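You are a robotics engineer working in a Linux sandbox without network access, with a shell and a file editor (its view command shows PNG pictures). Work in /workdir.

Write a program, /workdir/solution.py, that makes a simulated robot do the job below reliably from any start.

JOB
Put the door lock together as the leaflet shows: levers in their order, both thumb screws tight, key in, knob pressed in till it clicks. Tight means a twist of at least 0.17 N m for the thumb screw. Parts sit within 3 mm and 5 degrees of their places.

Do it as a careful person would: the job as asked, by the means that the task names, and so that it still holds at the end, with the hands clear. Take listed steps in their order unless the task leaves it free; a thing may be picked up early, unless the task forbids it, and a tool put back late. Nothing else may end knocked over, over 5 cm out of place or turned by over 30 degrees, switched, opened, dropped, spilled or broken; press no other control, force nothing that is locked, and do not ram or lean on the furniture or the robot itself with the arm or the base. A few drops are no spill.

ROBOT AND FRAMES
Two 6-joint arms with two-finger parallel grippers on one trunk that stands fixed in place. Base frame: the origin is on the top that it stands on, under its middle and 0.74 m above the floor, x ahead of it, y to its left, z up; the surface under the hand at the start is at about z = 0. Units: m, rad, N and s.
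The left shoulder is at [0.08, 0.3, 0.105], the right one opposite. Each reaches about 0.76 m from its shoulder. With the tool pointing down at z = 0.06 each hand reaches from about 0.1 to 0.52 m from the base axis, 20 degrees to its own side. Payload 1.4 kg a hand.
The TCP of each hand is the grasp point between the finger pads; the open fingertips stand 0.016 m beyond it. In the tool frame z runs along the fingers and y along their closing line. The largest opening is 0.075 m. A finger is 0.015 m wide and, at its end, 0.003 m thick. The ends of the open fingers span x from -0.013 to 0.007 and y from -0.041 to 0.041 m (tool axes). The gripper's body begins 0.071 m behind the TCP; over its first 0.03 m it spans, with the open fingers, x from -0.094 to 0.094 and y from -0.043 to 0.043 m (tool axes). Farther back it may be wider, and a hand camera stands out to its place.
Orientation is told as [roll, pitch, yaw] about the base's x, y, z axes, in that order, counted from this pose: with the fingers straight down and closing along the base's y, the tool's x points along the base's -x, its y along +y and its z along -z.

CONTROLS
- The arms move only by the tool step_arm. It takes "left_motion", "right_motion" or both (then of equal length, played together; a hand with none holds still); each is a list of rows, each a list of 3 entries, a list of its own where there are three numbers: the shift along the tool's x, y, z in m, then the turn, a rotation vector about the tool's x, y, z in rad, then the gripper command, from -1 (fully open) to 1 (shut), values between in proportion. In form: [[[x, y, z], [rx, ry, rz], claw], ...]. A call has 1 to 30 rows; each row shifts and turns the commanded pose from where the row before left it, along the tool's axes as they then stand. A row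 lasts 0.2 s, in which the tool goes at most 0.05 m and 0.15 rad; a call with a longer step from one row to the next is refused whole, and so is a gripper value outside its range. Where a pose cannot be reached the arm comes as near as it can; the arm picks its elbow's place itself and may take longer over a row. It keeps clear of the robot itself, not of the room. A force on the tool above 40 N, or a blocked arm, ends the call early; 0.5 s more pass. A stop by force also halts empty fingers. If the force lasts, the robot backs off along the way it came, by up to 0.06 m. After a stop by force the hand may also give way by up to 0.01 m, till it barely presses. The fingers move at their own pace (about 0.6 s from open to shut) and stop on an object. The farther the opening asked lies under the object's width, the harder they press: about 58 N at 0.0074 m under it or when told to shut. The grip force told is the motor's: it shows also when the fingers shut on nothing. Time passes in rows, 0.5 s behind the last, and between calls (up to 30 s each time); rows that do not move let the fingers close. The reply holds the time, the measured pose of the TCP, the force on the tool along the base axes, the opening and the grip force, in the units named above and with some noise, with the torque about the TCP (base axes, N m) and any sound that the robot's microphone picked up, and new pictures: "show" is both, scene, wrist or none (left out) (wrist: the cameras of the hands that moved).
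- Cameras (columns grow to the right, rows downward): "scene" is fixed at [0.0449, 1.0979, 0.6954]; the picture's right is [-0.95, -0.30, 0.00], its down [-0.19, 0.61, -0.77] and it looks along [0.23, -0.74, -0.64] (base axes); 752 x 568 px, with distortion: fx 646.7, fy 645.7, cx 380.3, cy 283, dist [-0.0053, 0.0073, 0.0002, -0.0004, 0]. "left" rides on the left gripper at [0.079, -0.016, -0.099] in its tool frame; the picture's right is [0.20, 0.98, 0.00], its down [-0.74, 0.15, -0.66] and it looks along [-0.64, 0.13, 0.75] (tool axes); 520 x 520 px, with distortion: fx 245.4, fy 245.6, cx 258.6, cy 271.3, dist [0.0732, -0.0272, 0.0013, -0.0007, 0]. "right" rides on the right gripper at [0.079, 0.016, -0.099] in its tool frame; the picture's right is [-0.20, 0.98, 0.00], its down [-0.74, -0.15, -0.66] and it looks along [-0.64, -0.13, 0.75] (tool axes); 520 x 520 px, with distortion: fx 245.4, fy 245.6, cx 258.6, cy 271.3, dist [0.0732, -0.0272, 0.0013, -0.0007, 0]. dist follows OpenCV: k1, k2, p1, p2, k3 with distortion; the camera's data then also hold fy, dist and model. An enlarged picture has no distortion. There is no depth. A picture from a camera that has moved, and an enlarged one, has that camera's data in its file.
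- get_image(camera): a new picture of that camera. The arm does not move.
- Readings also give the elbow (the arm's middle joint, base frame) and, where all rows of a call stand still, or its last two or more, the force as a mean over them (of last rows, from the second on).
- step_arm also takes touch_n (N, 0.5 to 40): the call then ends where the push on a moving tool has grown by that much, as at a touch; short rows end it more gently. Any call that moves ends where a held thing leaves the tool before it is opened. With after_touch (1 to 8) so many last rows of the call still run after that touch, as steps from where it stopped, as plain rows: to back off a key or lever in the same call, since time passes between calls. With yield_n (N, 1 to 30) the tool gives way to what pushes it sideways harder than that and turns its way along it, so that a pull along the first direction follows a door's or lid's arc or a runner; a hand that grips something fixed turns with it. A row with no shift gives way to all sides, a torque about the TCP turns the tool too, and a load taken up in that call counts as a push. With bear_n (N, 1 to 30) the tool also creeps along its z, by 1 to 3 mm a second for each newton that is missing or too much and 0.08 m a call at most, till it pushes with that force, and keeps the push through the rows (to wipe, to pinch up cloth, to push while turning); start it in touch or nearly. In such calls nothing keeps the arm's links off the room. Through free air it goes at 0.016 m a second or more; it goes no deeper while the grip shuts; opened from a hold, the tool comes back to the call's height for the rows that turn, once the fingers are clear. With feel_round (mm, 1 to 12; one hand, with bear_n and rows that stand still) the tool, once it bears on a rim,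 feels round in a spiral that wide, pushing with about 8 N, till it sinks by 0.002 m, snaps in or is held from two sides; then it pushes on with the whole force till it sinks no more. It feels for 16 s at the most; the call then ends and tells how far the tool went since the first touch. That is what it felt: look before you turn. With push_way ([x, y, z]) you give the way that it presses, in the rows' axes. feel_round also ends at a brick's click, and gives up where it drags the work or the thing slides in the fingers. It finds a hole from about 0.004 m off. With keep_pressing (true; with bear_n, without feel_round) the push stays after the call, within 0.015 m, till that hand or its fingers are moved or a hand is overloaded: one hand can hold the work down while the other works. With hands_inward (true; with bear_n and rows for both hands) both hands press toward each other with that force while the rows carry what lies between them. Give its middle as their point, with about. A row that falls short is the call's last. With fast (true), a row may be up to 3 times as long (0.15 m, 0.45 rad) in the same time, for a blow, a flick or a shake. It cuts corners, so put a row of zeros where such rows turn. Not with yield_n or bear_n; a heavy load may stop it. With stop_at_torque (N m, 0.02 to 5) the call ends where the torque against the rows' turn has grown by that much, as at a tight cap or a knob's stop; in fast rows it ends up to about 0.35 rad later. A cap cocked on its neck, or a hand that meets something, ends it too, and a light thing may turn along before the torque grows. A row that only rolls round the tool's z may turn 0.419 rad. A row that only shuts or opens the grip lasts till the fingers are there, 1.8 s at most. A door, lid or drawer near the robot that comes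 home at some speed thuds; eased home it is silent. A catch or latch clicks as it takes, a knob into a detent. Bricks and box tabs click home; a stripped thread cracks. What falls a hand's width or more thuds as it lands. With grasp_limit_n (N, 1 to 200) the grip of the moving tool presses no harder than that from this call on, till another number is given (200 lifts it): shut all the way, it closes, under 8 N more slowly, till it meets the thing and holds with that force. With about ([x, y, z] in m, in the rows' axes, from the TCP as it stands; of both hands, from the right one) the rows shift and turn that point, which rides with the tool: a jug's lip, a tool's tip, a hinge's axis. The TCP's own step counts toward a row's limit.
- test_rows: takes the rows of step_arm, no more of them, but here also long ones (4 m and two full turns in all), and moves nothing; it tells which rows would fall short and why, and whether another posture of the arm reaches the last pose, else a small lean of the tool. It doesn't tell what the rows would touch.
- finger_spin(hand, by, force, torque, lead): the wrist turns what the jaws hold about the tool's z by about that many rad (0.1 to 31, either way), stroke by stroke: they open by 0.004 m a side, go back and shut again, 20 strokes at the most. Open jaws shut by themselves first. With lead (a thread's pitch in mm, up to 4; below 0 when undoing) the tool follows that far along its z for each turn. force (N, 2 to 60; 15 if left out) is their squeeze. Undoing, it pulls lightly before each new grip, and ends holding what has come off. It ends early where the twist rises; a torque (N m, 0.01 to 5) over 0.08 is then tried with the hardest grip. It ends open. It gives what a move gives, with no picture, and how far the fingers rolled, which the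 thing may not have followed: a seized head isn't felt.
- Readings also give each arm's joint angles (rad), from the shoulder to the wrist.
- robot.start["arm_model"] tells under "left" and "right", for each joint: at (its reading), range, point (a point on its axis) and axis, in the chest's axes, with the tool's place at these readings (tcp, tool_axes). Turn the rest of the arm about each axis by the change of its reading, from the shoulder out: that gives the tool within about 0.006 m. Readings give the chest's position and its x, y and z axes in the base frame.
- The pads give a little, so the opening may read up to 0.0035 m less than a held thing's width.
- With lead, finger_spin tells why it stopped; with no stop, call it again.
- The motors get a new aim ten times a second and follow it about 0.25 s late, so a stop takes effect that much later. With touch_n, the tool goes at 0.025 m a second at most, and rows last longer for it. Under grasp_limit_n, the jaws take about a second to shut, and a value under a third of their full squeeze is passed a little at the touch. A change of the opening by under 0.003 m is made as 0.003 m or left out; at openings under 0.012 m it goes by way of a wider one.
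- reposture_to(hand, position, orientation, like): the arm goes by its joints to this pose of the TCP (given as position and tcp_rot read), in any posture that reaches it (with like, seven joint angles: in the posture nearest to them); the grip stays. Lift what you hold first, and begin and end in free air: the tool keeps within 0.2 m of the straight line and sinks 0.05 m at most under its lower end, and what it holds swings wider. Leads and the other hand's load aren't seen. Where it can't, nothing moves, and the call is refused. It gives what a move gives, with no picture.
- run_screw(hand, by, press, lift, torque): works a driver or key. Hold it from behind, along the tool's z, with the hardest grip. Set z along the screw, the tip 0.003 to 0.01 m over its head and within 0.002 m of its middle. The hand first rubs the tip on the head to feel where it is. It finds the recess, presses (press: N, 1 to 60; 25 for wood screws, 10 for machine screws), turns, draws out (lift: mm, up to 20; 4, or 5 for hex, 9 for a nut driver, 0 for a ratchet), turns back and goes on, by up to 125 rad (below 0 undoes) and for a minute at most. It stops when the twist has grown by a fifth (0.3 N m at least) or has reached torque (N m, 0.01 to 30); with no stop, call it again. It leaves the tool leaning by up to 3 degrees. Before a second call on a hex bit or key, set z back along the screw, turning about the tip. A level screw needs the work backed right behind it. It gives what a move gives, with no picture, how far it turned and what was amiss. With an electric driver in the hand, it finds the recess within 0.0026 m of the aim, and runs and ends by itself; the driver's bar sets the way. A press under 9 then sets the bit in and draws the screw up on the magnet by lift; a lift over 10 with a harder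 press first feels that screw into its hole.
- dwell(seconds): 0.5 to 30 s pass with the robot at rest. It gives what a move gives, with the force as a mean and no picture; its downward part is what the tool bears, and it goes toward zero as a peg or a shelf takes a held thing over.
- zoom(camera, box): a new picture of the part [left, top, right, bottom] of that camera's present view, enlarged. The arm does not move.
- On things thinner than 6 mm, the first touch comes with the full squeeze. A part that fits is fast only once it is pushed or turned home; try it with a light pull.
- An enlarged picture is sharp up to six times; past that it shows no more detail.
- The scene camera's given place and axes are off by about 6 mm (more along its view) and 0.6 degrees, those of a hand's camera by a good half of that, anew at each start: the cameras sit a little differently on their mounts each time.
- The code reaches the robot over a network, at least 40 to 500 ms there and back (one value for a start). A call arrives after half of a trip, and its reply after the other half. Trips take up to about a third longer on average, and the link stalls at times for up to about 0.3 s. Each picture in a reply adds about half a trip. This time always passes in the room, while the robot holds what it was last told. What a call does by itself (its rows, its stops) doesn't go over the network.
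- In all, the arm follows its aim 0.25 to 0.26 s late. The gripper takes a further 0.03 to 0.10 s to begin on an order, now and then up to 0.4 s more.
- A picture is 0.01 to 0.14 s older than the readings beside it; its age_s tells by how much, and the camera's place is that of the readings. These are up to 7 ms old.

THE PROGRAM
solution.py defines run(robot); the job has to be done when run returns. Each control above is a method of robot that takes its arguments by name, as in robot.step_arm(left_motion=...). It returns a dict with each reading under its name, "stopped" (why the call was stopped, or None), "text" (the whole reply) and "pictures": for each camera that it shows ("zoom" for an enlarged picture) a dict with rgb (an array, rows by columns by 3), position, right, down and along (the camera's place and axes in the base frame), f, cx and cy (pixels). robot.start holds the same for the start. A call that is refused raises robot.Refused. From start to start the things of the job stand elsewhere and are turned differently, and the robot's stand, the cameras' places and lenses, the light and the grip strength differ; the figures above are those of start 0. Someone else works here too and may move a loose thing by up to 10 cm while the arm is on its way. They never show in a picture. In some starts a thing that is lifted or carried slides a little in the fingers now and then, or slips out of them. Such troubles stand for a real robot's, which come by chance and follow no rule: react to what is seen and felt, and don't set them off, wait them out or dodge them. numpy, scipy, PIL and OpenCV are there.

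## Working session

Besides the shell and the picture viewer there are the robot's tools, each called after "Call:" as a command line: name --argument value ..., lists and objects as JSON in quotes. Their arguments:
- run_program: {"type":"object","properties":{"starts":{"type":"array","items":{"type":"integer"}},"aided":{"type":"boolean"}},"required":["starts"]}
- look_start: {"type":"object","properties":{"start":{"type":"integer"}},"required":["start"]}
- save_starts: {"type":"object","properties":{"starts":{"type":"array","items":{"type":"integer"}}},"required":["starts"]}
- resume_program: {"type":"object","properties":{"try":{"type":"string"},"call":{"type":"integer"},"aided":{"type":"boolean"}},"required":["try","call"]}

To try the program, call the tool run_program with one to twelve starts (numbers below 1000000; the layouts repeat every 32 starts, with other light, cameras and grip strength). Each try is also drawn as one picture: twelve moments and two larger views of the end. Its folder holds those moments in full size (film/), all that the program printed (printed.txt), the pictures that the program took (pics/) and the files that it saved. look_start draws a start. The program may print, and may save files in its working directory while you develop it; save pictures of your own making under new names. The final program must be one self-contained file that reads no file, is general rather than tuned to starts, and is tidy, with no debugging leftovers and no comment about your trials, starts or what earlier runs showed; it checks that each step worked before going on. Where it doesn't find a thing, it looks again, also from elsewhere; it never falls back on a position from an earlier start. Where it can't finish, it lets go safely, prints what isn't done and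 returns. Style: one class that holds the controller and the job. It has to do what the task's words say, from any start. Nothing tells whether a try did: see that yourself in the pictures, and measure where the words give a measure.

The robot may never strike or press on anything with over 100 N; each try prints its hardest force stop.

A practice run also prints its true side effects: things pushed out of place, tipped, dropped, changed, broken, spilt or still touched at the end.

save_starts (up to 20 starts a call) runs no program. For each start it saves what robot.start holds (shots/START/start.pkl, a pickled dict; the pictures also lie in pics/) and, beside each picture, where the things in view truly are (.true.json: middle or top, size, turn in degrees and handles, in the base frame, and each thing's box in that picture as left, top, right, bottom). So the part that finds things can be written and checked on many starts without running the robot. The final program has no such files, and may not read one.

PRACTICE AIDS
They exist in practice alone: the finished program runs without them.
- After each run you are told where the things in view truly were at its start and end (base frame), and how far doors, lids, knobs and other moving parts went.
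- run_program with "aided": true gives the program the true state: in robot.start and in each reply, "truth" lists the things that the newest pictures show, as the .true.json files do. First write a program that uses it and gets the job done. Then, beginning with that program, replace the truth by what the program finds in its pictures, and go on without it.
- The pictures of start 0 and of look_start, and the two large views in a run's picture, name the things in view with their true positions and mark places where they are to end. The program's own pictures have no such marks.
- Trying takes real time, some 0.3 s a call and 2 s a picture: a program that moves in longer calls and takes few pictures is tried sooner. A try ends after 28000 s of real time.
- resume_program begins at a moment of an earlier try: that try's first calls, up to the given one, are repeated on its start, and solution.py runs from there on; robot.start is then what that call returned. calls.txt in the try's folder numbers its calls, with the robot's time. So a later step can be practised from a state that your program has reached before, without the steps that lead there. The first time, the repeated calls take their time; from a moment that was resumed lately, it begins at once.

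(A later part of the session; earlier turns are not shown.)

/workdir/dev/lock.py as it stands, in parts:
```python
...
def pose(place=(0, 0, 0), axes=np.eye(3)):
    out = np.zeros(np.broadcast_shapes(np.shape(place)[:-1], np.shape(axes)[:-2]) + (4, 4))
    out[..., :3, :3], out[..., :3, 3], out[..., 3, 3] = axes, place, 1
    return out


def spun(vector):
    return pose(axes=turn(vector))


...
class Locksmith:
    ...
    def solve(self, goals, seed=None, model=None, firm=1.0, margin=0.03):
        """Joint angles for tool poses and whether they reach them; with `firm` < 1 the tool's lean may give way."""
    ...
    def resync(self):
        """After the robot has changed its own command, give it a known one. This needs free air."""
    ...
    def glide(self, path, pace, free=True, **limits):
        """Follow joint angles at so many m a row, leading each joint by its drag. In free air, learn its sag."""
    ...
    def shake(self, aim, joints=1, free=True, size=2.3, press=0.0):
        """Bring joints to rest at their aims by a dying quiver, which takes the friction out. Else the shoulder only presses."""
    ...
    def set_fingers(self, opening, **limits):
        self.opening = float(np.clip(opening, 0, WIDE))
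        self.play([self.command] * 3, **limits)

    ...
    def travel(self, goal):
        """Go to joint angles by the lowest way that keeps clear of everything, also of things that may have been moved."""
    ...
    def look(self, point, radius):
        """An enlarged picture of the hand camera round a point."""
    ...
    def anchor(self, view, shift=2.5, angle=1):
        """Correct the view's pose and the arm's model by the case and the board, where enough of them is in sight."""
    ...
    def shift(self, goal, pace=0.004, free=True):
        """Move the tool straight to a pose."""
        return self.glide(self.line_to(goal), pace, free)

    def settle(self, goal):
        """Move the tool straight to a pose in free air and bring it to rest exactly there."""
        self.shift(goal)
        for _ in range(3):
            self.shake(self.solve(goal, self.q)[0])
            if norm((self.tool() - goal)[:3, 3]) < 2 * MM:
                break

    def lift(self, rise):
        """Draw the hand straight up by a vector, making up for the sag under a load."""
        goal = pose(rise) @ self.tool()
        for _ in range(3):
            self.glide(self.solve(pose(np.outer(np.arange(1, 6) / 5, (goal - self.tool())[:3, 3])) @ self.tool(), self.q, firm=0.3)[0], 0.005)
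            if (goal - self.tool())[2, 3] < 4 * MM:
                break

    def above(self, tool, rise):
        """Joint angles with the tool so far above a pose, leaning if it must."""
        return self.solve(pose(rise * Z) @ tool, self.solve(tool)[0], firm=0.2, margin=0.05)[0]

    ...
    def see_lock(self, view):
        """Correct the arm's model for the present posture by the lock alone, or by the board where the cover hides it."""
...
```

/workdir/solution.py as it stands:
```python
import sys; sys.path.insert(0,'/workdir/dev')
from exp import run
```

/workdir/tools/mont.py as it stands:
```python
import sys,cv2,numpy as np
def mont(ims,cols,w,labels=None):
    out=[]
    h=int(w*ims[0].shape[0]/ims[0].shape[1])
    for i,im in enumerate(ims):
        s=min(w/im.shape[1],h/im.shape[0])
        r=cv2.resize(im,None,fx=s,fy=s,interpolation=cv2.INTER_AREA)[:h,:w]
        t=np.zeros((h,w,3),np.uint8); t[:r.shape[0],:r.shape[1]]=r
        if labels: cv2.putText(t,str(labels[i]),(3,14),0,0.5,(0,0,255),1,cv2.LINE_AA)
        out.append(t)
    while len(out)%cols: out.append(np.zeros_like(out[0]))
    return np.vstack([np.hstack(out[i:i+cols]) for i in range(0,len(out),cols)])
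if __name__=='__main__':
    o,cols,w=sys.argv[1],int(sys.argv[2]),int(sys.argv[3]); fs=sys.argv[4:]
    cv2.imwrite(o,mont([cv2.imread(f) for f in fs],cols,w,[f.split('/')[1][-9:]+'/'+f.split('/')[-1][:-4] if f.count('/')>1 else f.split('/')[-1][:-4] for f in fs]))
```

```bash
cd /workdir; cat src/p5_see.py
```

```text
    # ------------------------------------------------------------ looking

    def look(self, point, radius):
        """An enlarged picture of the hand camera round a point."""
        seen = carry(inv(self.tool() @ self.lens()), point)
        lens = self.robot.start['pictures']['left']
        size, slope = np.array(lens['rgb'].shape[1::-1]), seen[:2] / max(seen[2], 0.02)
        bend = 1 + min(slope @ slope, 1.5) * lens['dist'][0]
        half = np.clip(lens['f'] * radius / max(seen[2], 0.02), size.min() / 12, size.min() / 2)
        centre = np.clip((lens['cx'], lens['cy']) + lens['f'] * slope * bend, half, size - half)
        box = np.round(np.r_[centre - half, centre + half]).astype(int).tolist()
        view = make_view(self.robot.zoom(camera='left', box=box)['pictures']['zoom'])
        self.q = view.q = self.solve(view.pose @ inv(self.mount), self.q, self.chain, margin=-0.1)[0]
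        view.pose = self.tool() @ self.lens()
        return view

    def hand_in(self, view):
        """The fingers and the gripper's body as things (shape, pose) in a view."""
        tool = view.pose @ inv(self.lens())
        return [(finger, tool @ pose(side * self.gap / 2 * Y)) for finger, side in zip(self.fingers, (1, -1))] + [(self.body, tool)]

    def in_the_way(self, view, *skip):
        """What may hide a part in a view. The board and what is flat on it are left out."""
        things = [thing for thing in self.known(*skip) if thing[0].high[2] > 8 * MM or thing[0].core is not None]
        if self.held and self.held.name not in skip:
            things.append((self.held.shape, view.pose @ inv(self.lens()) @ self.held.grip))
        return self.hand_in(view) + things

    def apart_from(self, view, marks):
        return [thing for thing in self.in_the_way(view) if not any(thing is mark for mark in marks.members)]

    def lock(self):
        """The case and, once it is on, the cover."""
        return self.fixed[:1] + [self.things[name] for name in self.seated if name == 'cover']

    def track(self, view, shape, expected, shift, angle, others):
        """The best fit of a shape near an expected pose, with doubts in mm and degrees."""
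        middle, prior = carry(expected, shape.middle), spread(shift, angle)
        ray = unit(middle - view.pose[:3, 3])
        steps = (0, -1, 1, -2, 2)[:1 + 2 * min(int(np.max(angle) * DEG * shape.size / 0.004), 2)]
        depths = (0, -1, 1)[:1 + 2 * (np.max(shift) > 3)]
        guesses = [nudged(expected, np.r_[ray * d * np.max(shift) * MM, ray * a * np.max(angle) * DEG], middle)
                   for a in steps for d in depths]
        starts = [expected] + [place for _, place in slide(view, shape, guesses, 2.5 * np.max(shift) * MM, others)[:3]]
        fits = [refine(view, shape, place, prior, others, (5, 3, 1.5), expected, 600) for place in starts]
        return refine(view, shape, max(fits, key=lambda fit: fit.score).pose, prior, others, (1.5, 1, 0.7), expected)

    def see_fingers(self):
        """Learn from the open fingers how the camera truly sits on the hand."""
        view = self.look(self.tool()[:3, 3], 0.06)
        view.pose = self.mount
        both = joined([(finger, pose(side * self.gap / 2 * Y)) for finger, side in zip(self.fingers, (1, -1))], 0 * Z, 0.1)
        starts = pose(3 * MM * np.vstack([0 * X, np.eye(3), -np.eye(3)]))
        fit = max((refine(view, both, start, spread(4, 0.3), (), (6, 4, 2, 1, 0.7), np.eye(4)) for start in starts),
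                  key=lambda fit: fit.score)
        if fit.score > 0.45:
            doubt = np.linalg.inv(spread(0.4, 0.3))
            shift = np.eye(6)
            shift[:3, 3:] = np.cross(np.eye(3), self.mount[:3, 3]).T
            self.flaws[5] = twist_to(self.mount, inv(fit.pose) @ self.mount, self.mount[:3, 3])
            self.mount_seen = self.flaws[5].copy(), np.linalg.inv(shift @ doubt @ shift.T)
        return fit.score > 0.45

    def anchor(self, view, shift=2.5, angle=1):
        """Correct the view's pose and the arm's model by the case and the board, where enough of them is in sight."""
        pivot = ground(view, np.array(view.rgb.shape[1::-1]) / 2)
        marks = joined(self.fixed + self.lock()[1:], pivot, 0.2)
        others = self.apart_from(view, marks)
        fit = self.track(view, marks, np.eye(4), shift, angle, others)
        if fit.score < 0.4 or fit.count < 300:
            return False
        fit = refine(view, marks, fit.pose, spread(20, 5), others, (1, 0.7))
        seen = inv(fit.pose) @ view.pose
        rates = self.jacobian(*self.arm(view.q)[1:], pivot)
        doubt = 6 * np.linalg.inv(fit.info) + 0.0008 ** 2 * rates @ rates.T + np.linalg.inv(spread(0.15, 0.04))
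        self.sightings.append((view.q, self.way, seen, pivot, np.linalg.inv(np.linalg.cholesky(doubt))))
        self.local = np.eye(4)
        self.calibrate()
        view.pose = self.tool() @ self.lens()
        fit = refine(view, marks, view.pose @ inv(seen), spread(0.7, 0.2), self.apart_from(view, marks), (1, 0.7), np.eye(4))
        self.local = inv(fit.pose)
        view.pose = self.local @ view.pose
        return True

    def vantages(self, point, reach, slopes, skip=(), aim=(27, 0)):
        """Joint angles, clear of everything, from which the camera sees a point so far up and aside; their slopes."""
        ways = [(h, s, r) for s in slopes for h in range(0, 360, 30 if s else 360) for r in range(0, 360, 30)]
        frames = Rotation.from_euler('ZXZ', np.array(ways) + (0, 180, 0), degrees=True).as_matrix()
        cameras = pose(point - reach * frames[:, :, 2], frames @ turn(-np.array([*aim, 0]) * DEG))
        q, reached = self.solve(cameras @ inv(self.lens()), margin=0.08)
        things = [thing for thing in self.known(*skip) + [v for k, v in self.bounds.items() if k != 'unseen'] if thing[0].high[2] > 0]
        reached &= [ok and in_sight(point[None] + 8 * MM * Z, eye, things)[0] for ok, eye in zip(reached, cameras[:, :3, 3])]
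        reached &= self.elbow_room(q) > 0.025
        if reached.any():
            reached[reached] = self.clearance(q[reached], max(self.gap, self.opening), most=0.02) > 0.015
        return q[reached], np.array(ways)[reached, 1]

    def view_of(self, point, reach, radius, slope=28, unlike=(), skip=()):
        """Move to where the camera sees a point at about this slope, from another side than before, and look."""
        best = np.inf, None
        for stretch, aim, extra in ((1, (27, 0), 0), (0.8, (27, 0), 0.7), (1.25, (27, 0), 0.7), (1, (20, 28), 1.5), (1, (20, -28), 1.5),
                                    (0.62, (27, 0), 2.5), (1.5, (27, 0), 2.5), (1.3, (15, 30), 2.5), (1.3, (15, -30), 2.5)):
            q, slopes = self.vantages(point, reach * stretch, (0, 15, 28, 40, 52), skip, aim) if best[0] > extra + 1.5 else ((), ())
            if len(q):
                cost = 0.6 * norm((q - self.q) * (1, 1, 1, 1, 1, 0.4)) + ((slopes - slope) / 18) ** 2 + extra
                ways = unit((self.arm(q)[0] @ self.lens())[:, :3, 3] - point)
                for before in unlike:
                    cost += 4 * np.exp(-(norm(ways - unit(before.pose[:3, 3] - point)) / 0.5) ** 2)
                best = min(best, (cost.min(), q[cost.argmin()]), key=lambda each: each[0])
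        return self.look(point, radius) if best[1] is not None and self.travel(best[1]) else None

    # ------------------------------------------------------------ finding the lock and its parts

    def case_in(self, view):
        """The pose of the case in a view, tried from the darkest places on; or None."""
        rows, columns = np.mgrid[40:view.rgb.shape[0]:55, 40:view.rgb.shape[1]:55].reshape(2, -1)
        hand, spots = self.hand_in(view), ground(view, np.c_[columns, rows], 0.015)
        dark = cv2.blur(view.rgb.max(2), (41, 41))[rows, columns] + 255.0 * ~in_sight(spots, view.pose[:3, 3], hand)
        for _ in range(6):
            spot = spots[dark.argmin()]
            dark[norm(spots - spot) < 0.07] += 255
            guesses = lying_about(self.case, [np.eye(3)], 1, spot * (1, 1, 0))[0][::2]
            fits = [refine(view, self.case, place, spread(20, 4), hand, (8, 6, 4, 3, 2, 1), most=800)
                    for _, place in slide(view, self.case, guesses, 0.07, hand, shrink=6, level=True)[:5]]
            fit = max(fits, key=lambda each: each.score)
            if fit.score > 0.47 and fit.share > 0.8 and fit.count > 150:
                return fit.pose
        return None

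    def find_lock(self):
        """Find the case, take it for the frame of reference and learn the arm's flaws from several sights of it."""
        for out, heading, reach in ((0.3, -10, 0.3), (0.3, -10, 0.36), (0.3, -40, 0.3), (0.3, 20, 0.3), (0.4, -10, 0.3), (0.3, 50, 0.3)):
            view = self.view_of(self.points[0] * (1, 1, 0) + out * turn(Z * heading * DEG)[:, 0], reach, 0.2, 0)
            place = view and self.case_in(view)
            if place is not None:
                break
        else:
            raise Stuck('the lock case was not found')
        level = pose(place[:3, 3] * (1, 1, 0), turn(Z * np.arctan2(place[1, 0], place[0, 0])))
        self.stand = inv(level) @ self.stand
        self.fixed = [(shape, np.eye(4)) for shape in [self.case] + board_shapes()]
        self.bounds['leaflet'] = block(-570, -25, 0, 200, 0, 300), pose((0, 0.168, TABLE), tipped(-27, 0))
        self.bounds['shoulder'] = block(-42, 42, -42, 42, 0, 140), self.stand @ pose(self.points[0] * (1, 1, 0))
        self.bounds['foot'] = block(-38, 38, -102, 102, 0, 22), self.bounds['shoulder'][1]
        fingers, view.pose = self.see_fingers(), inv(place) @ view.pose
        self.anchor(view)
        for reach, slopes in ((0.25, (0, 20)), (0.38, (50,)), (0.36, (35, 50)), (0.25, (20, 35)), (0.42, (50,)), (0.3, (20, 35, 50))):
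            q = self.vantages(self.case.middle, reach, slopes)[0]
            if len(q):
                apart = [norm((q - before) * (2, 1, 1, 1, 1, 0.5)) for before in [self.q] + [each[0] for each in self.sightings]]
                self.travel(q[np.min(apart, 0).argmax()])
                fingers = fingers or self.see_fingers()
                self.anchor(self.look(self.case.middle, 0.13), 8, 2.5)
        if len(self.sightings) < 3:
            raise Stuck('the lock case could not be seen well')

    def remainder(self, view, *skip):
        """A view with all blanked out that the hand and the known things account for."""
        eye, size = view.pose[:3, 3], view.rgb.shape[:2]
        scale = px_per_mm(view, ground(view, np.array(size[::-1]) / 2))
        grid = ground(view, np.mgrid[1:size[0]:4, 1:size[1]:4][::-1].reshape(2, -1).T, 0.002)
        solid = [thing for thing in self.in_the_way(view, *skip) if not any(thing is mark for mark in self.fixed)]
        free = in_sight(grid, eye, solid + [v for k, v in self.bounds.items() if k != 'unseen'])
        free &= (np.abs(carry(inv(self.stand), grid)[:, :2] - FIELD.mean(0)) < np.ptp(FIELD, axis=0) / 2).all(1) & (unit(eye - grid)[:, 2] > 0.4)
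        mask = cv2.resize(free.reshape(len(range(1, size[0], 4)), -1).astype(np.uint8), size[::-1])
        edges = outline(joined(self.fixed, 0 * Z, 1), np.eye(4), eye, solid)[0]
        return altered(blanked(view, cv2.erode(mask, disc(3 * scale + 5)), edges, 1.6 * scale + 2), scale=scale)

    @staticmethod
    def cluster_at(view, spot):
        """The points of the cluster of sharp edges at a spot in a remainder, or None. Mere lines do not count."""
        strong, blobs = sharp(view), []
        labels = ndimage.label(cv2.dilate(strong, disc(7 * view.scale)))[0] * strong
        for label in np.flatnonzero(np.bincount(labels.ravel())[1:] > 50 * view.scale) + 1:
            tensors = view.tensor[labels == label]
            xx, xy, yy = (tensors / (tensors[:, :1] + tensors[:, 2:])).mean(0)
            points = ground(view, np.argwhere(labels == label)[:, ::-1], spot[2])
            if np.hypot(xx - yy, 2 * xy) < 0.9 and norm(points - spot).min() < 0.035:
                blobs.append(points[norm(points - spot) < 0.16])
        return min(blobs, key=lambda points: (norm(points - spot).min() + 0.012) / len(points) ** 0.5, default=None)

    def judge(self, view, name, place, prior, widths):
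        """Fit a part to a view (widths in mm); its merit tells how well the edges of both account for each other."""
        shape = self.parts[name].shape
        scale = px_per_mm(view, carry(place, shape.middle))
        fit = refine(view, shape, place, prior, view.others, np.maximum(scale * np.array(widths), 0.7))
        fit.merit = fit.bulk = 0.0
        if fit.count and len(view.sharp):
            near = cKDTree(project(view, carry(fit.pose, shape.skin[::1 + len(shape.skin) // 400]))[0]).query(view.sharp)[0] < 7 * scale
            met = cKDTree(project(view, fit.points)[0]).query(view.sharp)[0] < scale + 2
            shown = min(fit.share, fit.count * 0.8 * MM / shape.size)
            fit.merit, fit.bulk = fit.score * (shown * (met & near).sum() / (near.sum() + 3)) ** 0.5, met.sum() / scale
        return fit

    def triangulate(self, views, name, place):
        """Fit a part to each of some views in turn, each fit being what the next one expects."""
        part, fits = self.parts[name], []
        prior, shape = spread((8, 8, 5), (part.sway, part.sway, 9)), part.shape
        for view, widths in zip([*views, views[0]], [(2.5, 1.3, 0.6)] + [(3, 1.6, 0.8, 0.4, 0.25)] * (len(views) - 1) + [(1.3, 0.6, 0.25)]):
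            fits.append(self.judge(view, name, place, prior, widths))
            place, prior = fits[-1].pose, np.linalg.inv(3 * np.linalg.inv(fits[-1].info) + np.linalg.inv(spread(0.7, 0.3)))
            place = levelled(shape, place) if name == 'spring' else place
        afloat = max(self.room(carry(place, shape.skin), views[0].skip).min() - 2.5 * MM, 0)
        merits = np.array([fit.merit for fit in fits[1:]])
        merit = (merits.mean() + merits.min()) / 2 * np.exp(-afloat / 0.012)
        hues = [hue_at(view, shape, place, view.others) for view in views] if part.hue and merit > 0.2 else []
        merit *= max((0.7 + 0.3 * np.exp(-((hue - part.hue) / 14) ** 2) for hue in hues if hue is not None), default=1)
        return NS(name=name, pose=place, merit=merit, worth=merit * sum(fit.bulk for fit in fits[1:]) ** 0.2, fits=fits[1:])

    def identify(self, views, spot, names):
        """Fits of the named parts to what some views show round a spot, the best first."""
        plain, found, rng = [self.remainder(view, *names) for view in views], [], np.random.default_rng(0)
        shown = {name: [coiled(view, spot) for view in plain] if name == 'spring' else plain for name in names}
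        for view in {id(view): view for each in shown.values() for view in each}.values():
            view.skip, view.others, view.sharp = names, self.in_the_way(view, *names), np.argwhere(sharp(view))[::5, ::-1]
        for k, view in enumerate(plain):
            points = self.cluster_at(view, spot)
            if points is None:
                continue
            middle, span = (points.min(0) + points.max(0)) / 2, norm(np.ptp(points, axis=0))
            middle[2] = 0.014 - self.room(np.r_[middle[:2], 0.012][None], names)[0]
            for name in names:
                part, turns = self.parts[name], shown[name][k:] + shown[name][:k]
                reach, shrink = min(abs(span - 0.9 * part.shape.size) / 2 + 0.014, 0.07), int(np.clip(2.6 * view.scale, 3, 8))
                starts = [place for guesses in lying_about(part.shape, part.rests, part.fold, middle) if span > 0.4 * part.shape.size
                          for _, place in slide(turns[0], part.shape, guesses, reach, turns[0].others, shrink, level=True)[:2]]
                starts += [home for home in part.homes if norm(home[:2, 3] - spot[:2]) < 0.07]
                prior = spread((10, 10, 5), (part.sway, part.sway, 8))
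                found += [(self.judge(turns[0], name, start, prior, (3.5, 2, 1, 0.5)), name, turns) for start in starts]
        found.sort(key=lambda each: -each[0].merit * each[0].bulk ** 0.2)
        fits = sorted((self.triangulate(turns, name, fit.pose) for fit, name, turns in found[:10]), key=lambda fit: -fit.worth)
        for trial in range(24):
            if not fits or not 0.1 < fits[0].merit < 0.5 + 0.1 * (trial < 6):
                break
            best = fits[min(trial % 3 // 2, len(fits) - 1)]
            shape, sway, turns = self.parts[best.name].shape, 1.3 * self.parts[best.name].sway * DEG, shown[best.name][::(-1) ** trial]
            guesses = nudged(best.pose, rng.normal(size=(6, 6)) * (0, 0, 0.004, sway, sway, 0.003 / shape.size), carry(best.pose, shape.middle))
            start = slide(turns[0], shape, guesses, 0.008, turns[0].others, 4, level=True)[0][1]
            fits = sorted(fits + [self.triangulate(turns, best.name, start)], key=lambda fit: -fit.worth)
        return fits

    def busy_spots(self, views):
        """Points on the table, and how densely edges of more than one direction that nothing accounts for lie round each."""
        spots = carry(self.stand, np.mgrid[FIELD[0, 0]:FIELD[1, 0]:0.005, FIELD[0, 1]:FIELD[1, 1]:0.005, 0.02:0.021].reshape(3, -1).T)
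        total, count = np.zeros(len(spots)), 0.5
        for view in views:
            rest, pixels = self.remainder(view), project(view, spots)[0]
            edges = rest.tensor * (sharp(rest) / (rest.tensor[..., 0] + rest.tensor[..., 2] + 1))[..., None].astype(np.float32)
            xx, xy, yy = cv2.GaussianBlur(edges, (0, 0), 9 * rest.scale).transpose(2, 0, 1) * rest.scale
            seen = in_picture(rest, pixels)
            x, y = np.round(pixels[seen]).astype(int).T
            total[seen] += (xx + yy - np.hypot(xx - yy, 2 * xy))[y, x]
            count = count + seen
        return spots, total / count

    def missing(self):
        """The parts whose place is not surely known; of the two like screws only one."""
        names = [name for name in self.parts if self.merits.get(name, 0) < 1.2 * self.parts[name].clear]
        return [name for name in names if name != 'second screw' or 'first screw' not in names]

    def examine(self, spot):
        """Look at a spot from two sides and note the parts that lie there."""
        views, radius = [], 0.125
        for _ in range(2):
            view = self.view_of(spot, 0.24, 0.15, unlike=views)
            if view is None:
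                continue
            self.anchor(view)
            if not views:
                points = self.cluster_at(self.remainder(view, *self.missing()), spot)
                if points is None:
                    continue
                spot, radius = (points.min(0) + points.max(0)) / 2, np.clip(norm(np.ptp(points, axis=0)) / 2 + 0.035, 0.06, 0.125)
            views.append(self.look(spot, radius))
        while views and self.missing():
            fits = self.identify(views, spot, self.missing())
            if not fits or fits[0].merit <= self.merits.get(fits[0].name, self.parts[fits[0].name].clear):
                return
            name, shape = fits[0].name, self.parts[fits[0].name].shape
            self.things[name], self.merits[name] = (shape, fits[0].pose), fits[0].merit
            if distance(shape, carry(inv(fits[0].pose), spot[None]), 0.02)[0] < 0.02:
                return

    def search(self, centres, tries):
        """Look down on these places, then closely at the busiest spots, till no part is missing or so many were in vain."""
        views = []
        for centre in centres:
            view = self.view_of(np.array([*centre[:2], 0]), 0.32, 0.2, 0)
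            if view:
                self.anchor(view, 4, 1)
                views.append(view)
        spots, heat = self.busy_spots(views)
        for home in [home for name in self.missing() for home in self.parts[name].homes[:1]]:
            heat[norm((spots - home[:3, 3])[:, :2]).argmin()] += 0.15
        while self.missing() and tries and heat.max() > 0.01:
            spot, before = spots[heat.argmax()], dict(self.merits)
            self.examine(spot)
            tries -= self.merits == before
            heat[norm(spots - spot) < 0.03] = 0
            for shape, place in (self.things[name] for name in self.merits if self.merits[name] != before.get(name)):
                heat *= distance(shape, carry(inv(place), spots), 0.04) ** 3 / 0.04 ** 3
        return not self.missing()

    def find_parts(self, near=None):
        """Find the parts that are missing: near a place if one is given, then all over the table."""
        rounds = [([(x, y) for i, x in enumerate(xs) for y in ys[::(-1) ** i]], 9)
                  for xs, ys in (((0.22, 0.01, -0.2, -0.41), (-0.14, 0.1)), ((-0.45, -0.3, -0.1, 0.12, 0.3), (0.2, -0.02, -0.2)))]
        if near is not None:
            rounds[:0] = [([near], 2), ([near + 0.1 * turn(Z * a * DEG)[:, 0] for a in (45, 135, 225, 315)], 4)]
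        for centres, tries in rounds:
            if self.search(centres, tries) or len(self.things) == len(self.parts):
                break
        self.merits = dict.fromkeys(self.things, 1)
        self.bounds.pop('unseen', None)

    def forget(self, name):
        self.things.pop(name, None)
        self.merits.pop(name, None)
```

```bash
cd /workdir; cat src/p3_vision.py; cat dev/harness.py dev/exp.py dev/cfg.json dev/ck.py; cat tools/mk.py tools/lg.sh
```

```text
# ---------------------------------------------------------------- pictures

def make_view(picture):
    """A picture without distortion, its camera's pose and the strength and direction of its edges."""
    rgb, f, centre = picture['rgb'], picture['f'], np.array([picture['cx'], picture['cy']])
    if 'dist' in picture:
        lens, plain = (np.array([[f, 0, centre[0]], [0, fy, centre[1]], [0, 0, 1]]) for fy in (picture['fy'], f))
        rgb = cv2.undistort(rgb, lens, np.array(picture['dist'], float), None, plain)
    tensor = edge_tensor(rgb)
    noise = max(float(np.sqrt(np.median(tensor[..., 0] + tensor[..., 2]))), 0.002)
    axes = squared_up(np.c_[picture['right'], picture['down'], picture['along']])
    return NS(rgb=rgb, f=f, centre=centre, pose=pose(picture['position'], axes), tensor=tensor / noise ** 2, noise=noise,
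              mask=np.pad(np.ones(np.array(rgb.shape[:2]) - 6, np.uint8), 3), maps={})


def edge_tensor(rgb):
    level = cv2.GaussianBlur(rgb.astype(np.float32), (0, 0), 0.7)
    local = cv2.GaussianBlur(level, (0, 0), 4) + 40
    gx, gy = (cv2.Scharr(level, -1, *d, scale=1 / 32) / local for d in ((1, 0), (0, 1)))
    return np.dstack([(gx * gx).mean(2), (gx * gy).mean(2), (gy * gy).mean(2)])


def altered(view, **changes):
    return NS(**{**vars(view), 'maps': {}, **changes})


def blanked(view, mask, points, radius):
    """A view that shows only what a mask leaves, and nothing within so many pixels of some points."""
    mask = mask & view.mask
    for x, y in project(view, points)[0].clip(-99, 9999):
        cv2.circle(mask, (int(x), int(y)), int(radius), 0, -1)
    return altered(view, mask=mask, tensor=view.tensor * mask[..., None])


def px_per_mm(view, point):
    return view.f * MM / max(project(view, point)[1], 0.05)


def disc(width):
    return cv2.getStructuringElement(cv2.MORPH_ELLIPSE, (int(width) | 1,) * 2)


def sharp(view):
    """Which pixels lie on a sharp edge."""
    return (view.tensor[..., 0] + view.tensor[..., 2] > max(0.03 / view.noise, 4.5) ** 2).astype(np.uint8)


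def coiled(view, point):
    """A view that shows only the patches full of fine edges, as a coil spring makes them."""
    scale = px_per_mm(view, point)
    patches = cv2.morphologyEx(cv2.morphologyEx(sharp(view), cv2.MORPH_CLOSE, disc(2.4 * scale)), cv2.MORPH_OPEN, disc(5 * scale))
    return altered(view, tensor=edge_tensor(cv2.GaussianBlur(100 + 100 * patches, (0, 0), 0.4 * scale)[..., None].repeat(3, 2)) / view.noise ** 2)


def project(view, points):
    p = carry(inv(view.pose), points)
    return view.centre + view.f * p[..., :2] / np.maximum(p[..., 2:], 1e-3), p[..., 2]


def sight(view, pixels):
    """The directions in which the camera sees these pixels."""
    p = (np.asarray(pixels, float) - view.centre) / view.f
    return unit(np.concatenate([p, np.ones_like(p[..., :1])], -1) @ view.pose[:3, :3].T)


def ground(view, pixels, height=0.0):
    """Where the rays through these pixels meet a level."""
    rays, eye = sight(view, pixels), view.pose[:3, 3]
    return eye + rays * (height - eye[2]) / np.minimum(rays[..., 2:], -0.1)


def in_picture(view, pixels):
    x, y = np.clip(np.round(pixels), 0, np.array(view.mask.shape[::-1]) - 1).astype(int).T
    return view.mask[y, x] > 0


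def edge_strength(tensor, nx, ny):
    """How surely an edge with this normal lies here, from 0 to 1, and its plain contrast."""
    across = tensor[..., 0] * nx * nx + 2 * tensor[..., 1] * nx * ny + tensor[..., 2] * ny * ny
    clear = np.sqrt(np.maximum(across - 3 * (tensor[..., 0] + tensor[..., 2] - across) - 4, 0))
    return clear / (clear + 4), np.sqrt(np.maximum(across, 0))


def edge_peaks(view, points, normals, reach):
    """For each model point, the picture's edges along its normal: px per m there, their offsets (px) and weights."""
    pixels, depth = project(view, points)
    flat = normals @ view.pose[:3, :2]
    gain, flat, steps = view.f / depth / norm(flat), unit(flat), np.arange(-reach, reach + 1.0)
    at = (pixels[:, None] + steps[:, None] * flat[:, None]).astype(np.float32)
    sure, size = edge_strength(cv2.remap(view.tensor, at, None, cv2.INTER_LINEAR), flat[:, :1], flat[:, 1:])
    a, b, c = size[:, :-2], size[:, 1:-1], size[:, 2:]
    peak = (b >= a) & (b > c)
    return gain, steps[1:-1] + np.where(peak, 0.5 * (a - c) / np.minimum(a - 2 * b + c, -1e-9), 0), sure[:, 1:-1] * peak


def refine(view, shape, place, prior, others=(), widths=(4, 2, 1, 0.7), expected=None, most=None):
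    """Fit a shape's pose to the view's edges. `prior` is the information matrix of the expected pose."""
    expected = place if expected is None else expected
    pivot = carry(expected, shape.middle)
    for width in widths:
        points, normals = outline(shape, place, view.pose[:3, 3], others, most)
        keep = in_picture(view, project(view, points)[0])
        if keep.sum() < 12:
            return NS(pose=place, score=0.0, count=0, share=0.0, info=prior, points=points)
        points, normals = points[keep], normals[keep]
        gain, offsets, weights = edge_peaks(view, points, normals, int(3 * width) + 4)
        rows = np.c_[normals, np.cross(points - pivot, normals)] * gain[:, None]
        step, pull = np.zeros(6), twist_to(place, expected, pivot)
        for _ in range(8):
            miss = offsets - (rows @ step)[:, None]
            like = weights * np.exp(-0.5 * (miss / width) ** 2)
            trust = like / (like.sum(1, keepdims=True) + 0.15) / (2 * width) ** 2
            info = (rows.T * trust.sum(1)) @ rows + prior
            step += np.linalg.solve(info, rows.T @ (trust * miss).sum(1) + prior @ (pull - step))
        place = nudged(place, step, pivot)
    score = (weights * np.exp(-0.5 * (miss / 1.2) ** 2)).max(1)
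    return NS(pose=place, score=float(score.mean()), count=len(score), share=keep.mean(), info=info, points=points)


def edge_maps(view, shrink):
    """Blurred maps of the edges in each of 12 directions, at a coarser scale."""
    if shrink not in view.maps:
        maps = []
        for a in np.arange(12, dtype=np.float32) * np.float32(np.pi / 12):
            sure = edge_strength(view.tensor, np.cos(a), np.sin(a))[0]
            sure = cv2.dilate(cv2.blur(sure, (3, 3)), np.ones((shrink | 1,) * 2))[::shrink, ::shrink]
            maps.append(cv2.GaussianBlur(sure, (0, 0), 0.7))
        view.maps[shrink] = np.array(maps) - 0.5 * np.mean(maps, 0)
    return view.maps[shrink]


def slide(view, shape, places, reach, others=(), shrink=3, level=False):
    """Shift each pose across the picture (or along the table) to where its edges fit; gives (score, pose), best first."""
    eye, out = view.pose[:3, 3], []
    r = int(np.ceil(reach * view.f / max(project(view, carry(places[0], shape.middle))[1], 0.05) / shrink))
    padded = np.pad(edge_maps(view, shrink), ((0, 0), (2 * r, 2 * r), (2 * r, 2 * r)))
    windows = np.lib.stride_tricks.sliding_window_view(padded, (2 * r + 1, 2 * r + 1), (1, 2))
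    for place in places:
        points, normals = outline(shape, place, eye, others, 500)
        cells = np.round(project(view, points)[0] / shrink).astype(int) + r
        keep = ((cells >= 0) & (cells < windows.shape[2:0:-1])).all(1)
        flat = normals[keep] @ view.pose[:3, :2]
        bins = np.round(np.arctan2(flat[:, 1], flat[:, 0]) / np.pi * 12).astype(int) % 12
        total = windows[bins, cells[keep, 1], cells[keep, 0]].sum(0) / (len(points) + 10)
        middle = carry(place, shape.middle)
        best = np.array(np.unravel_index(total.argmax(), total.shape)[::-1])
        pixel = project(view, middle)[0] + (best - r) * shrink
        if level:
            moved = pose(ground(view, pixel, middle[2]) - middle) @ place
        else:
            moved = nudged(place, np.r_[0, 0, 0, np.cross(unit(middle - eye), sight(view, pixel))], eye)
        out.append((float(total.max()), moved))
    return sorted(out, key=lambda each: -each[0])


def hue_at(view, shape, place, others):
    """The hue (degrees) of a shape's visible skin, or None where glare or greyness hides it."""
    points = carry(place, shape.skin)
    pixels = project(view, points[in_sight(points, view.pose[:3, 3], [(shape, place), *others])])[0]
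    x, y = np.round(pixels[in_picture(view, pixels)]).astype(int).T
    colours = view.rgb[y, x]
    plain = (colours.max(1) < 248) & (np.ptp(colours, axis=1) > 0.2 * colours.max(1) + 5)
    if plain.sum() < max(10, 0.2 * len(plain)):
        return None
    return 2.0 * np.median(cv2.cvtColor(colours[None, plain], cv2.COLOR_RGB2HSV)[0, :, 0])


def levelled(shape, place):
    """A rod's pose, made level and set on the table or the board if it is about at their height."""
    axis, middle = place[:3, 2], carry(place, shape.middle)
    rise = min(np.array([TABLE, 0]) + shape.high[0] - middle[2], key=abs)
    return nudged(place, np.r_[0, 0, rise * (abs(rise) < 4 * MM), np.cross(axis, unit(axis * (1, 1, 0)))], middle)


def lying_about(shape, rests, fold, spot):
    """Poses in which a shape may lie on a spot."""
    out = []
    for rest in rests:
        points = shape.skin @ rest.T
        place = pose(spot - np.r_[(rest @ shape.middle)[:2], points[:, 2].min()], rest)
        span = 2 * np.pi / (fold if abs(rest[2, 2]) > 0.99 else 1)
        count = max(1, int(np.ceil(span * max(norm(np.ptp(points, axis=0)[:2]), 0.045) / 0.011)))
        out.append(nudged(place, np.outer(np.arange(count) * span / count, np.eye(6)[5]), spot))
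    return out


"""logging, overlays and checkpoints round the real class"""
import os,pickle,traceback,time,json,functools
import lock as L
from lock import *
from d import draw,pp,NAMES
np.set_printoptions(precision=1,suppress=True,linewidth=250)
class Rob:
    def __init__(s,robot,log): s.r=robot; s.start=robot.start; s.n=0; s.log=log; s.Refused=robot.Refused; s.truth={}; s.t=0; s.quiet=False
    def __getattr__(s,name):
        f=getattr(s.r,name)
        def call(**k):
            s.n+=1; r=f(**k); s.last=r
            for t in r.get('truth',[]): s.truth[t['name']]=t
            if 'time' in r: s.t=r['time']
            if name not in('zoom','test_rows','get_image'):
                extra=[l for l in r['text'].split('\n') if not l.startswith(('left_','right_','time','chest','left joints allow'))]
                kk={a:b for a,b in k.items() if a!='left_motion'}
                line='   [%d] %s %s %s z%.1f F%s gap%.1f g%.0f %s %s'%(s.n,name[:4],len(k.get('left_motion',[])),kk or '',r['left_position'][2]*1e3,np.array(r['left_ft_force']),r['left_finger_gap']*1e3,r['left_grasp_force'],'STOP '+r['stopped'] if r['stopped'] else '',' '.join(extra)[:300])
                s.log(line)
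            return r
        return call
class Dev(Locksmith):
    tries=3
    def log(s,*a):
        with open('log.txt','a') as f: print(*a,file=f)
    def ov(s,view,items,tag,others=None):
        os.makedirs('ov',exist_ok=True)
        cv2.imwrite('ov/%04d_%s.jpg'%(s.robot.n,tag.replace(' ','_')),draw(view,items,s.hand_in(view) if others is None else others,scale=2,gamma=.7,rad=14),[1,85])
    def keep(s,tag):
        d={k:v for k,v in vars(s).items() if k not in('robot','parts','fingers','case','body','things','fixed','reply','held','v')}
        d['things']={n:p for n,(_,p) in s.things.items()}; d['n']=s.robot.n; d['board']=s.fixed[1][1]; d['start']={k:v for k,v in s.robot.start.items()}
        d['held']=s.held and {k:v for k,v in vars(s.held).items() if k!='shape'}
        pickle.dump(d,open('ck_%s.pkl'%tag.replace(' ','_'),'wb')); s.log('== checkpoint',tag,'call',s.robot.n,'t %.0f'%s.robot.t,'real %.0f'%(time.time()-s.t0))
    @classmethod
    def make(c,robot,ck=None):
        s=c.__new__(c); R=Rob(robot,s.log)
        if ck:
            d=pickle.load(open(ck,'rb')); now=robot.start; R.start=d.pop('start'); R.n=d.pop('n')
        s.__init__(R)
        if ck:
            vars(s).update(d); s.things={n:(s.parts[n].shape,p) for n,p in d['things'].items()}
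            s.held=d['held'] and NS(shape=s.parts[d['held']['name']].shape,**d['held'])
            s.fixed=[(s.case,np.eye(4))]+[(b,d.get('board',np.eye(4))) for b in board_shapes()]
            if 'left_joint angles' in now: s.read(now)
        s.t0=time.time(); return s
    def look(s,*a):
        q=s.q; s.v=super().look(*a); s.log('   [look] dq',(s.q-q)*1e3); return s.v
    def examine(s,spot):
        b=set(s.things); t=time.time(); super().examine(spot); s.log('examine',spot[:2]*1e3,'->',[(n,pp(s.things[n][1]).round()) for n in set(s.things)-b],'%.0fs'%(time.time()-t))
    def identify(s,views,spot,names):
        F=super().identify(views,spot,names); seen=[]
        for f in F:
            if f.name not in [a for a,_ in seen]: seen.append((f.name,round(float(f.merit),2)))
        s.log('  id',s.robot.n,seen[:3])
        for k,v in enumerate(views): s.ov(v,[(s.parts[F[0].name].shape,F[0].pose)] if F else [],'id%d'%k)
        return F
    def plan(s,name):
        t=time.time(); P=super().plan(name); g=P.goal@P.grip
        s.log('PLAN',name,'final' if P.final else 'STAGE','tip',carry(P.grip,TIP*Z)*1e3,'w %.1f+%.0f'%(P.width*1e3,P.slack*1e3),'pick lean %.0f goal lean %.0f'%tuple(np.degrees(np.arccos(-np.array([P.tool[2,2],g[2,2]]).clip(-1,1)))),'goal',pp(P.goal),'%.0fs'%(time.time()-t)); return P
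    def resight(s,view,name,expected,prior,others):
        f=super().resight(view,name,expected,prior,others); sh=s.parts[name].shape; d=twist_to(expected,f.pose,carry(expected,sh.middle))
        who=traceback.extract_stack()[-2].name
        s.log('  %s %d %s score %.2f n %d'%(who,s.robot.n,name,f.score,f.count),d[:3]*1e3,np.degrees(d[3:]))
        if who!='see_grip' or prior[0][0]>1: s.ov(view,[(sh,f.pose)],who,others)
        return f
    def watch(s):
        l=s.local; p=super().watch(); h=s.held; P=s.parts[h.name]; g=getattr(s,'goal',P.seat); d=twist_to(g,p,carry(g,P.shape.middle*(1,1,h.name=='spring')))
        s.log('  WATCH %d off'%s.robot.n,d[:3]*1e3,np.degrees(d[3:]),'L',twist_to(l,s.local,p[:3,3])[:3]*1e3)
        s.ov(s.v,[(h.shape,p)]+s.lock(),'watch'); return p
    def insert(s,goal):
        s.goal=goal; r=super().insert(goal); s.log('INSERT ->',r); return r
    def locate(s,name,views,G):
        p=super().locate(name,views,G); P=s.parts[name]
        if p is None: s.log('  locate none'); s.ov(views[-1],[(P.shape,G[0])],'locate'); return p
        d=twist_to(G[0],p,carry(G[0],P.shape.middle)); s.log('  locate',s.robot.n,d[:3]*1e3,np.degrees(d[3:])); s.ov(views[-1],[(P.shape,p)],'locate'); return p
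    def sits(s,name,*a):
        r=super().sits(name,*a); s.log('SITS',name,r); return r
    def let_go(s,*a):
        if s.held: s.keep('held '+s.held.name)
        super().let_go(*a)
    def take(s,plan):
        r=super().take(plan); s.log('TAKE ->',r,'gap %.1f'%(s.gap*1e3)); return r
    def dip(s,a,f=False): q=s.q[1]; r=super().dip(a,f); s.log('  dip %.0f -> %.0f'%((a-q)*1e3,(s.q[1]-q)*1e3),'' if r else 'HELD','lag %.0f'%((s.command-s.q-s.bias)[1]*1e3)); return r
    def shake(s,aim,joints=1,*a):
        q=s.q; super().shake(aim,joints,*a); s.log('  shake',np.round((aim-q)*1e3*joints),'miss',np.round((s.q-np.where(joints,aim,q))*1e3))
    def anchor(s,view,*a):
        p=view.pose; r=super().anchor(view,*a); s.log('  anchor',s.robot.n,r,twist_to(p,view.pose,ground(view,(260,260)))[:3]*1e3); return r
    def snap(s,p,tag,slope=28,n=2,reach=.24,r=.1):
        V=[]
        for k in range(n):
            v=s.view_of(np.array(p)*MM,reach,.16,slope,V); s.anchor(v); v=s.look(np.array(p)*MM,r); V.append(v)
        pickle.dump([altered(v) for v in V],open('snap_%s.pkl'%tag,'wb'))
from harness import *
def run(robot):
    cfg=json.load(open('/workdir/dev/cfg.json')); s=Dev.make(robot,cfg.get('ck'))
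    try:
        if not cfg.get('ck'):
            s.find_lock(); s.keep('lock'); print('found',s.find_parts(),s.missing()); s.keep('found')
        for name in cfg['parts']:
            if name in s.parts: s.fit_part(name); s.keep(name)
            else: exec(name)
    except Exception: print(traceback.format_exc()[-500:])
    print(s.seated,s.robot.n,time.time()-s.t0)
{"ck":"/workdir/runs/021_start7/ck_brass_lever.pkl","parts":["cover","first screw","import x1; x1.spin(s,\"first screw\",[8]*12+[12,16,22,30,40,58])"]}
from harness import *
class Nul:
    Refused=Exception
    def __init__(s): s.start={}
def load(ck):
    os.chdir('/workdir/view')
    s=Dev.make(Nul(),ck); s.log=print; return s
import glob,sys
src=''.join(open(f).read() for f in sorted(glob.glob('/workdir/src/p*.py')))
open('/workdir/dev/lock.py','w').write(src)
if len(sys.argv)>1:
    open('/workdir/solution.py','w').write(src if sys.argv[1]=='final' else "import sys; sys.path.insert(0,'/workdir/dev')\nfrom %s import run\n"%sys.argv[1])
#!/bin/bash
# lg.sh RUN [from-pattern] [drop-regex]
sed -n "/${2:-.}/,\$p" /workdir/runs/$1*/log.txt | sed 's/  */ /g; s/\[ /[/g; s/\. / /g; s/\.\]/]/g; s/-0\([] ]\)/0\1/g' | grep -Ev "${3:-^ \[|see_grip}" | cut -c1-${W:-150}
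```

```bash
cd /workdir; ls runs/026*/ | head -30; tail -32 runs/026*/log.txt | cut -c1-220; grep -ihE "sound|hear|click|thud" runs/0*/log.txt | cut -c1-200 | tail -5; cat runs/026*/printed.txt | tail -5
```

```text
calls.txt
ck_cover.pkl
ck_first_screw.pkl
ck_held_cover.pkl
ck_held_first_screw.pkl
film
film.png
log.txt
ov
pics
printed.txt
solution.py
   [489] step 9  z64.1 F[0.5 0.  0. ] gap33.9 g0  
  shake [-1.  4. -7.  1.  4. 17.] miss [-1.  0. -1. -3. -1. 16.]
   [490] step 3 {'grasp_limit_n': 30} z63.9 F[-0.5 -1.1 -0.6] gap21.7 g27  
   [491] step 2  z63.9 F[-0.6 -1.2 -0.2] gap21.7 g26  
   [492] step 12  z62.8 F[-5.6  0.1  0.1] gap21.7 g28  
   [493] step 12  z62.5 F[ 4.9 -0.3  3. ] gap21.7 g29  
   [494] step 12  z62.9 F[ 5.2 -0.8  1. ] gap22.0 g30  
STROKE F30 g30 e0[-1  2  0] Tz0.34 lag-64 e[-1  1  0] Tz0.34 lag-65 e[ 0 -1 -1] Tz0.29 lag-67 e[-1  0  0] turn None z44
   [496] step 3  z62.4 F[6.2 0.5 0.7] gap33.9 g0  
   [497] step 28  z64.2 F[4.7 0.4 1.2] gap33.9 g0  
   [498] step 9  z63.0 F[-1.3 -0.2  0.3] gap33.9 g0  
  shake [ 2. -3.  3. -2.  4. 21.] miss [ 1.  2.  2. -1. -1. 20.]
   [499] step 3 {'grasp_limit_n': 40} z63.0 F[-2.2 -1.6 -0.2] gap21.5 g37  
   [500] step 2  z63.0 F[-2.3 -0.5 -0.7] gap21.5 g37  
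   [501] step 12  z61.9 F[-4.1 -1.   0.3] gap21.5 g33  
   [502] step 12  z61.9 F[ 5.6 -0.2  1. ] gap21.7 g33  
   [503] step 12  z62.1 F[5.4 0.5 1.3] gap21.7 g33  
STROKE F40 g33 e0[ 0  0 -1] Tz0.42 lag-69 e[-1  0 -1] Tz0.42 lag-67 e[ 1  1 -1] Tz0.37 lag-70 e[ 0 -1 -1] turn None z44
   [505] step 3  z62.3 F[5.6 0.  0.8] gap33.6 g0  
   [506] step 28  z64.8 F[5.2 0.4 0.9] gap33.6 g0  
   [507] step 9  z63.1 F[ 0.4 -1.3 -0.3] gap33.6 g0  
  shake [-3. -3.  3. -6.  8. 21.] miss [-2.  2.  4.  0. -3. 18.]
   [508] step 3 {'grasp_limit_n': 58} z63.0 F[ 0.1 -0.5 -0.9] gap21.2 g57  
   [509] step 2  z63.0 F[-0.5  0.2 -0.5] gap21.2 g56  
   [510] step 12  z62.1 F[-5.   0.9  0.3] gap21.2 g56  
   [511] step 12  z61.8 F[6.  0.  1.5] gap20.9 g56  
   [512] step 12  z62.2 F[ 5.7 -0.9  0. ] gap21.2 g56  
STROKE F58 g56 e0[ 0  0 -1] Tz0.26 lag-58 e[-1  0 -1] Tz0.38 lag-67 e[ 1  2 -1] Tz0.51 lag-74 e[ 1 -1 -1] turn None z43
   [514] step 3  z62.3 F[5.2 0.  0.9] gap33.9 g0  
   [515] step 28  z64.5 F[5.7 0.9 0.9] gap33.9 g0  
   [516] step 9  z62.6 F[-0.6  0.1 -1.6] gap33.9 g0  
  shake [-1. -5.  7. -6.  6. 22.] miss [-1.  0.  6. -3. -1. 16.]
True [-0.2  0.   2.1  1.1  1.6  1.5] [ 0.1  0.   2.1  1.1  1.6 -1.5]
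{'name': 'thumb screw', 'centre': [0.328, 0.308, 0.048], 'size': [0.023, 0.023, 0.025], 'yaw': 127.0, 'tilt': 0, 'foot_top_z': [0.036, 0.061]}
['latch bolt', 'follower', 'dead bolt', 'brass lever', 'cover', 'first screw'] 516 1161.887258529663
```

```bash
cd /workdir; grep -h "spin\|fing" runs/02[45]*/log.txt | grep -v set_f | cut -c1-420 | tail -5; tail -5 runs/026*/calls.txt | cut -c1-200; cat dev/d.py
```

```text
512 996.4 s step_arm
513 996.5 s get_image
514 997.9 s step_arm
515 1004.0 s step_arm
516 1006.4 s step_arm
import sys,pickle,glob,time; sys.path.insert(0,'/workdir/dev'); sys.path.insert(0,'/workdir/tools')
from lock import *
from mont import mont
np.set_printoptions(precision=2,suppress=True,linewidth=200)
def draw(view,items=(),others=(),scale=1,gamma=1.0,crop=None,rad=10):
    im=(255*(view.rgb[...,::-1]/255.)**gamma).astype(np.uint8)
    im=cv2.resize(im,None,fx=scale,fy=scale,interpolation=cv2.INTER_CUBIC); allp=[]
    items=list(items)
    for k,(sh,p) in enumerate(items):
        pts,_=outline(sh,p,view.pose[:3,3],list(others)+[it for j,it in enumerate(items) if j!=k and not it[0].members])
        if not len(pts): continue
        px,d=project(view,pts); px=((px+.5)*scale-.5)[d>.01]
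        if k==0: allp=px
        for x,y in px:
            if abs(x)<1e4 and abs(y)<1e4: cv2.circle(im,(int(x*16),int(y*16)),rad,[(0,0,255),(0,255,0),(255,0,255),(255,255,0)][k%4],-1,cv2.LINE_AA,4)
    if crop and len(allp):
        c=(allp.min(0)+allp.max(0))/2; h=int((allp.max(0)-allp.min(0)).max()/2+crop); im=cv2.getRectSubPix(im,(2*h,2*h),tuple(c))
    return im
def ortho(view,place,xr,yr,z,res=8,grid=10,gamma=1.0):
    xs=np.arange(xr[0],xr[1],1/res); ys=np.arange(yr[1],yr[0],-1/res)
    P=np.stack([*np.meshgrid(xs,ys),np.full((len(ys),len(xs)),z)],-1)*MM
    im=cv2.remap(view.rgb[...,::-1].copy(),project(view,carry(place,P))[0].astype(np.float32),None,cv2.INTER_CUBIC)
    im=(255*(im/255.)**gamma).astype(np.uint8); o=im.copy()
    if not grid: return im
    for x in range(int(np.ceil(xr[0]/grid))*grid,xr[1],grid):
        u=int((x-xr[0])*res); cv2.line(o,(u,0),(u,9999),(0,255,255),1); cv2.putText(im,str(x),(u+1,10),0,.4,(0,0,255),1);cv2.putText(o,str(x),(u+1,10),0,.4,(0,0,255),1)
    for y in range(int(np.ceil(yr[0]/grid))*grid,yr[1],grid):
        v=int((yr[1]-y)*res); cv2.line(o,(0,v),(9999,v),(0,255,255),1); cv2.putText(im,str(y),(0,v-1),0,.4,(0,0,255),1);cv2.putText(o,str(y),(0,v-1),0,.4,(0,0,255),1)
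    return cv2.addWeighted(im,.75,o,.25,0)
def save(im,n='m'): cv2.imwrite('/workdir/view/%s.jpg'%n,im,[cv2.IMWRITE_JPEG_QUALITY,88])
def pp(p): return np.r_[p[:3,3]*1e3,np.degrees(turn_of(p))]

NAMES={'latch bolt':'latch bolt','spindle follower':'follower','coil spring':'spring','dead bolt':'dead bolt','brass lock lever':'brass lever','copper lock lever':'copper lever','blued lock lever':'blue lever','lock cover':'cover','door key':'key','thumb screw':'first screw','door knob':'knob'}
_S=[]
def smith(start):
    import copy
    s=Locksmith.__new__(Locksmith)
    import lock
    if not _S: _S.append((lock_parts(),board_shapes(),[finger_shape(1),finger_shape(-1)]))
    a,b,c=lock.lock_parts,lock.board_shapes,lock.finger_shape
    lock.lock_parts=lambda:_S[0][0]; lock.finger_shape=lambda k:_S[0][2][k<0]
    s.__init__(NS(start=start)); lock.lock_parts,lock.finger_shape=a,c
    return s
def survey(start):
    f=sorted(glob.glob('/workdir/runs/*_start%d/survey.pkl'%start))[-1]; D=NS(**pickle.load(open(f,'rb')))
    s=smith(D.start); s.stand,s.flaws,s.sightings,s.mount_seen=D.stand,D.flaws,[x if len(x)==5 else (*x[:3],s.case.middle,x[3]) for x in D.sightings],D.mount_seen
    s.fixed=[(b,np.eye(4)) for b in [s.case]+_S[0][1]]
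    s.bounds['leaflet'] = block(-570, -25, 0, 200, 0, 300), pose((0, 0.168, TABLE), tipped(-27, 0))
    s.bounds['shoulder'] = block(-45, 45, -45, 45, 0, 150), s.stand @ pose(s.points[0] * (1, 1, 0))
    s.bounds['foot'] = block(-38, 38, -102, 102, 0, 22), s.bounds['shoulder'][1]
    D.s=s; D.views=[]
    for o in D.out:
        v=make_view(o['pic']); v.raw=v.pose; v.q=o['q']; v.way=o['way']; v.tag=o['tag']; v.thing=o.get('thing'); v.gap=o['gap']
        v.pose=o['pose'] if o['tag']=='cal' or o.get('anchored') else s.arm(v.q,v.way)[0]@s.lens(); D.views.append(v)
    D.true=[(NAMES[n],carry(D.W,t['centre']),t) for n,ts in D.truth.items() if n in NAMES for t in ts]
    return D
```

```bash
cd /workdir; grep checkpoint runs/026*/log.txt; cat > dev/x1.py <<'E'
from lock import *
def tr(s):
    r=s.robot.get_image(camera='left'); t=[t for t in r.get('truth',[]) if t['name']=='thumb screw']
    t=min(t,key=lambda t:np.hypot(t['centre'][0]-.328,t['centre'][1]-.308)); return t
def spin(s,name,forces):
    part=s.parts[name]; place=pose(.0027*Z)@part.seat
    g=part.grips[np.argmin(part.grips[:,2,2])]; T=place@part.turns@g; q,r=s.solve(T); mid=T[np.argmin(abs(q[:,5])+9*~r)]
    arc=mid@spun(np.outer(np.linspace(-1.65,1.65,34),Z)); s.opening=.034
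    s.travel(s.above(arc[0],.03)); s.anchor(s.look(s.case.middle,.15))
    s.settle(pose(.016*Z)@arc[0]); s.see_lock(s.look(s.case.middle,.12)); s.settle(pose(.005*Z)@arc[0]); s.shift(arc[0],.003,False)
    y=tr(s)['yaw']
    for F,lim in forces:
        Q=s.solve(arc)[0]
        s.set_fingers(0,grasp_limit_n=F); t0=s.reply['left_wrist_torque'][2]
        s.glide(Q[1:],.04,False,**({'stop_at_torque':lim} if lim else {})); r=s.reply
        t=tr(s); s.log('STROKE F%d g%.0f lim %s Tz %.2f->%.2f went %.0f yaw %+d z%.0f'%(F,r['left_grasp_force'],lim,t0,r['left_wrist_torque'][2],np.degrees(Q[0,5]-s.q[5]),(y-t['yaw']+10)%360-10,t['centre'][2]*1e3),r['stopped']); y=t['yaw']
        s.set_fingers(.034)
        if s.astray:
            s.lift(.025*Z); s.resync(); s.travel(s.above(arc[0],.02)); s.settle(pose(.005*Z)@arc[0]); s.shift(arc[0],.003,False)
        else:
            s.glide(Q[::-1][1:],.042); s.shake(Q[0])
E
echo '{"ck":"/workdir/runs/026_start7/ck_first_screw.pkl","parts":["import x1; x1.spin(s,\"first screw\",[(15,.17)]*13+[(22,.17),(22,0),(30,.17),(30,.22),(30,0),(40,.25),(40,.3),(40,0),(58,.4),(58,0)])"]}' > dev/cfg.json; python tools/mk.py exp
```

```text
== checkpoint held cover call 299 t 517 real 82
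== checkpoint cover call 302 t 522 real 91
== checkpoint held first screw call 338 t 575 real 175
== checkpoint first screw call 341 t 579 real 181
```

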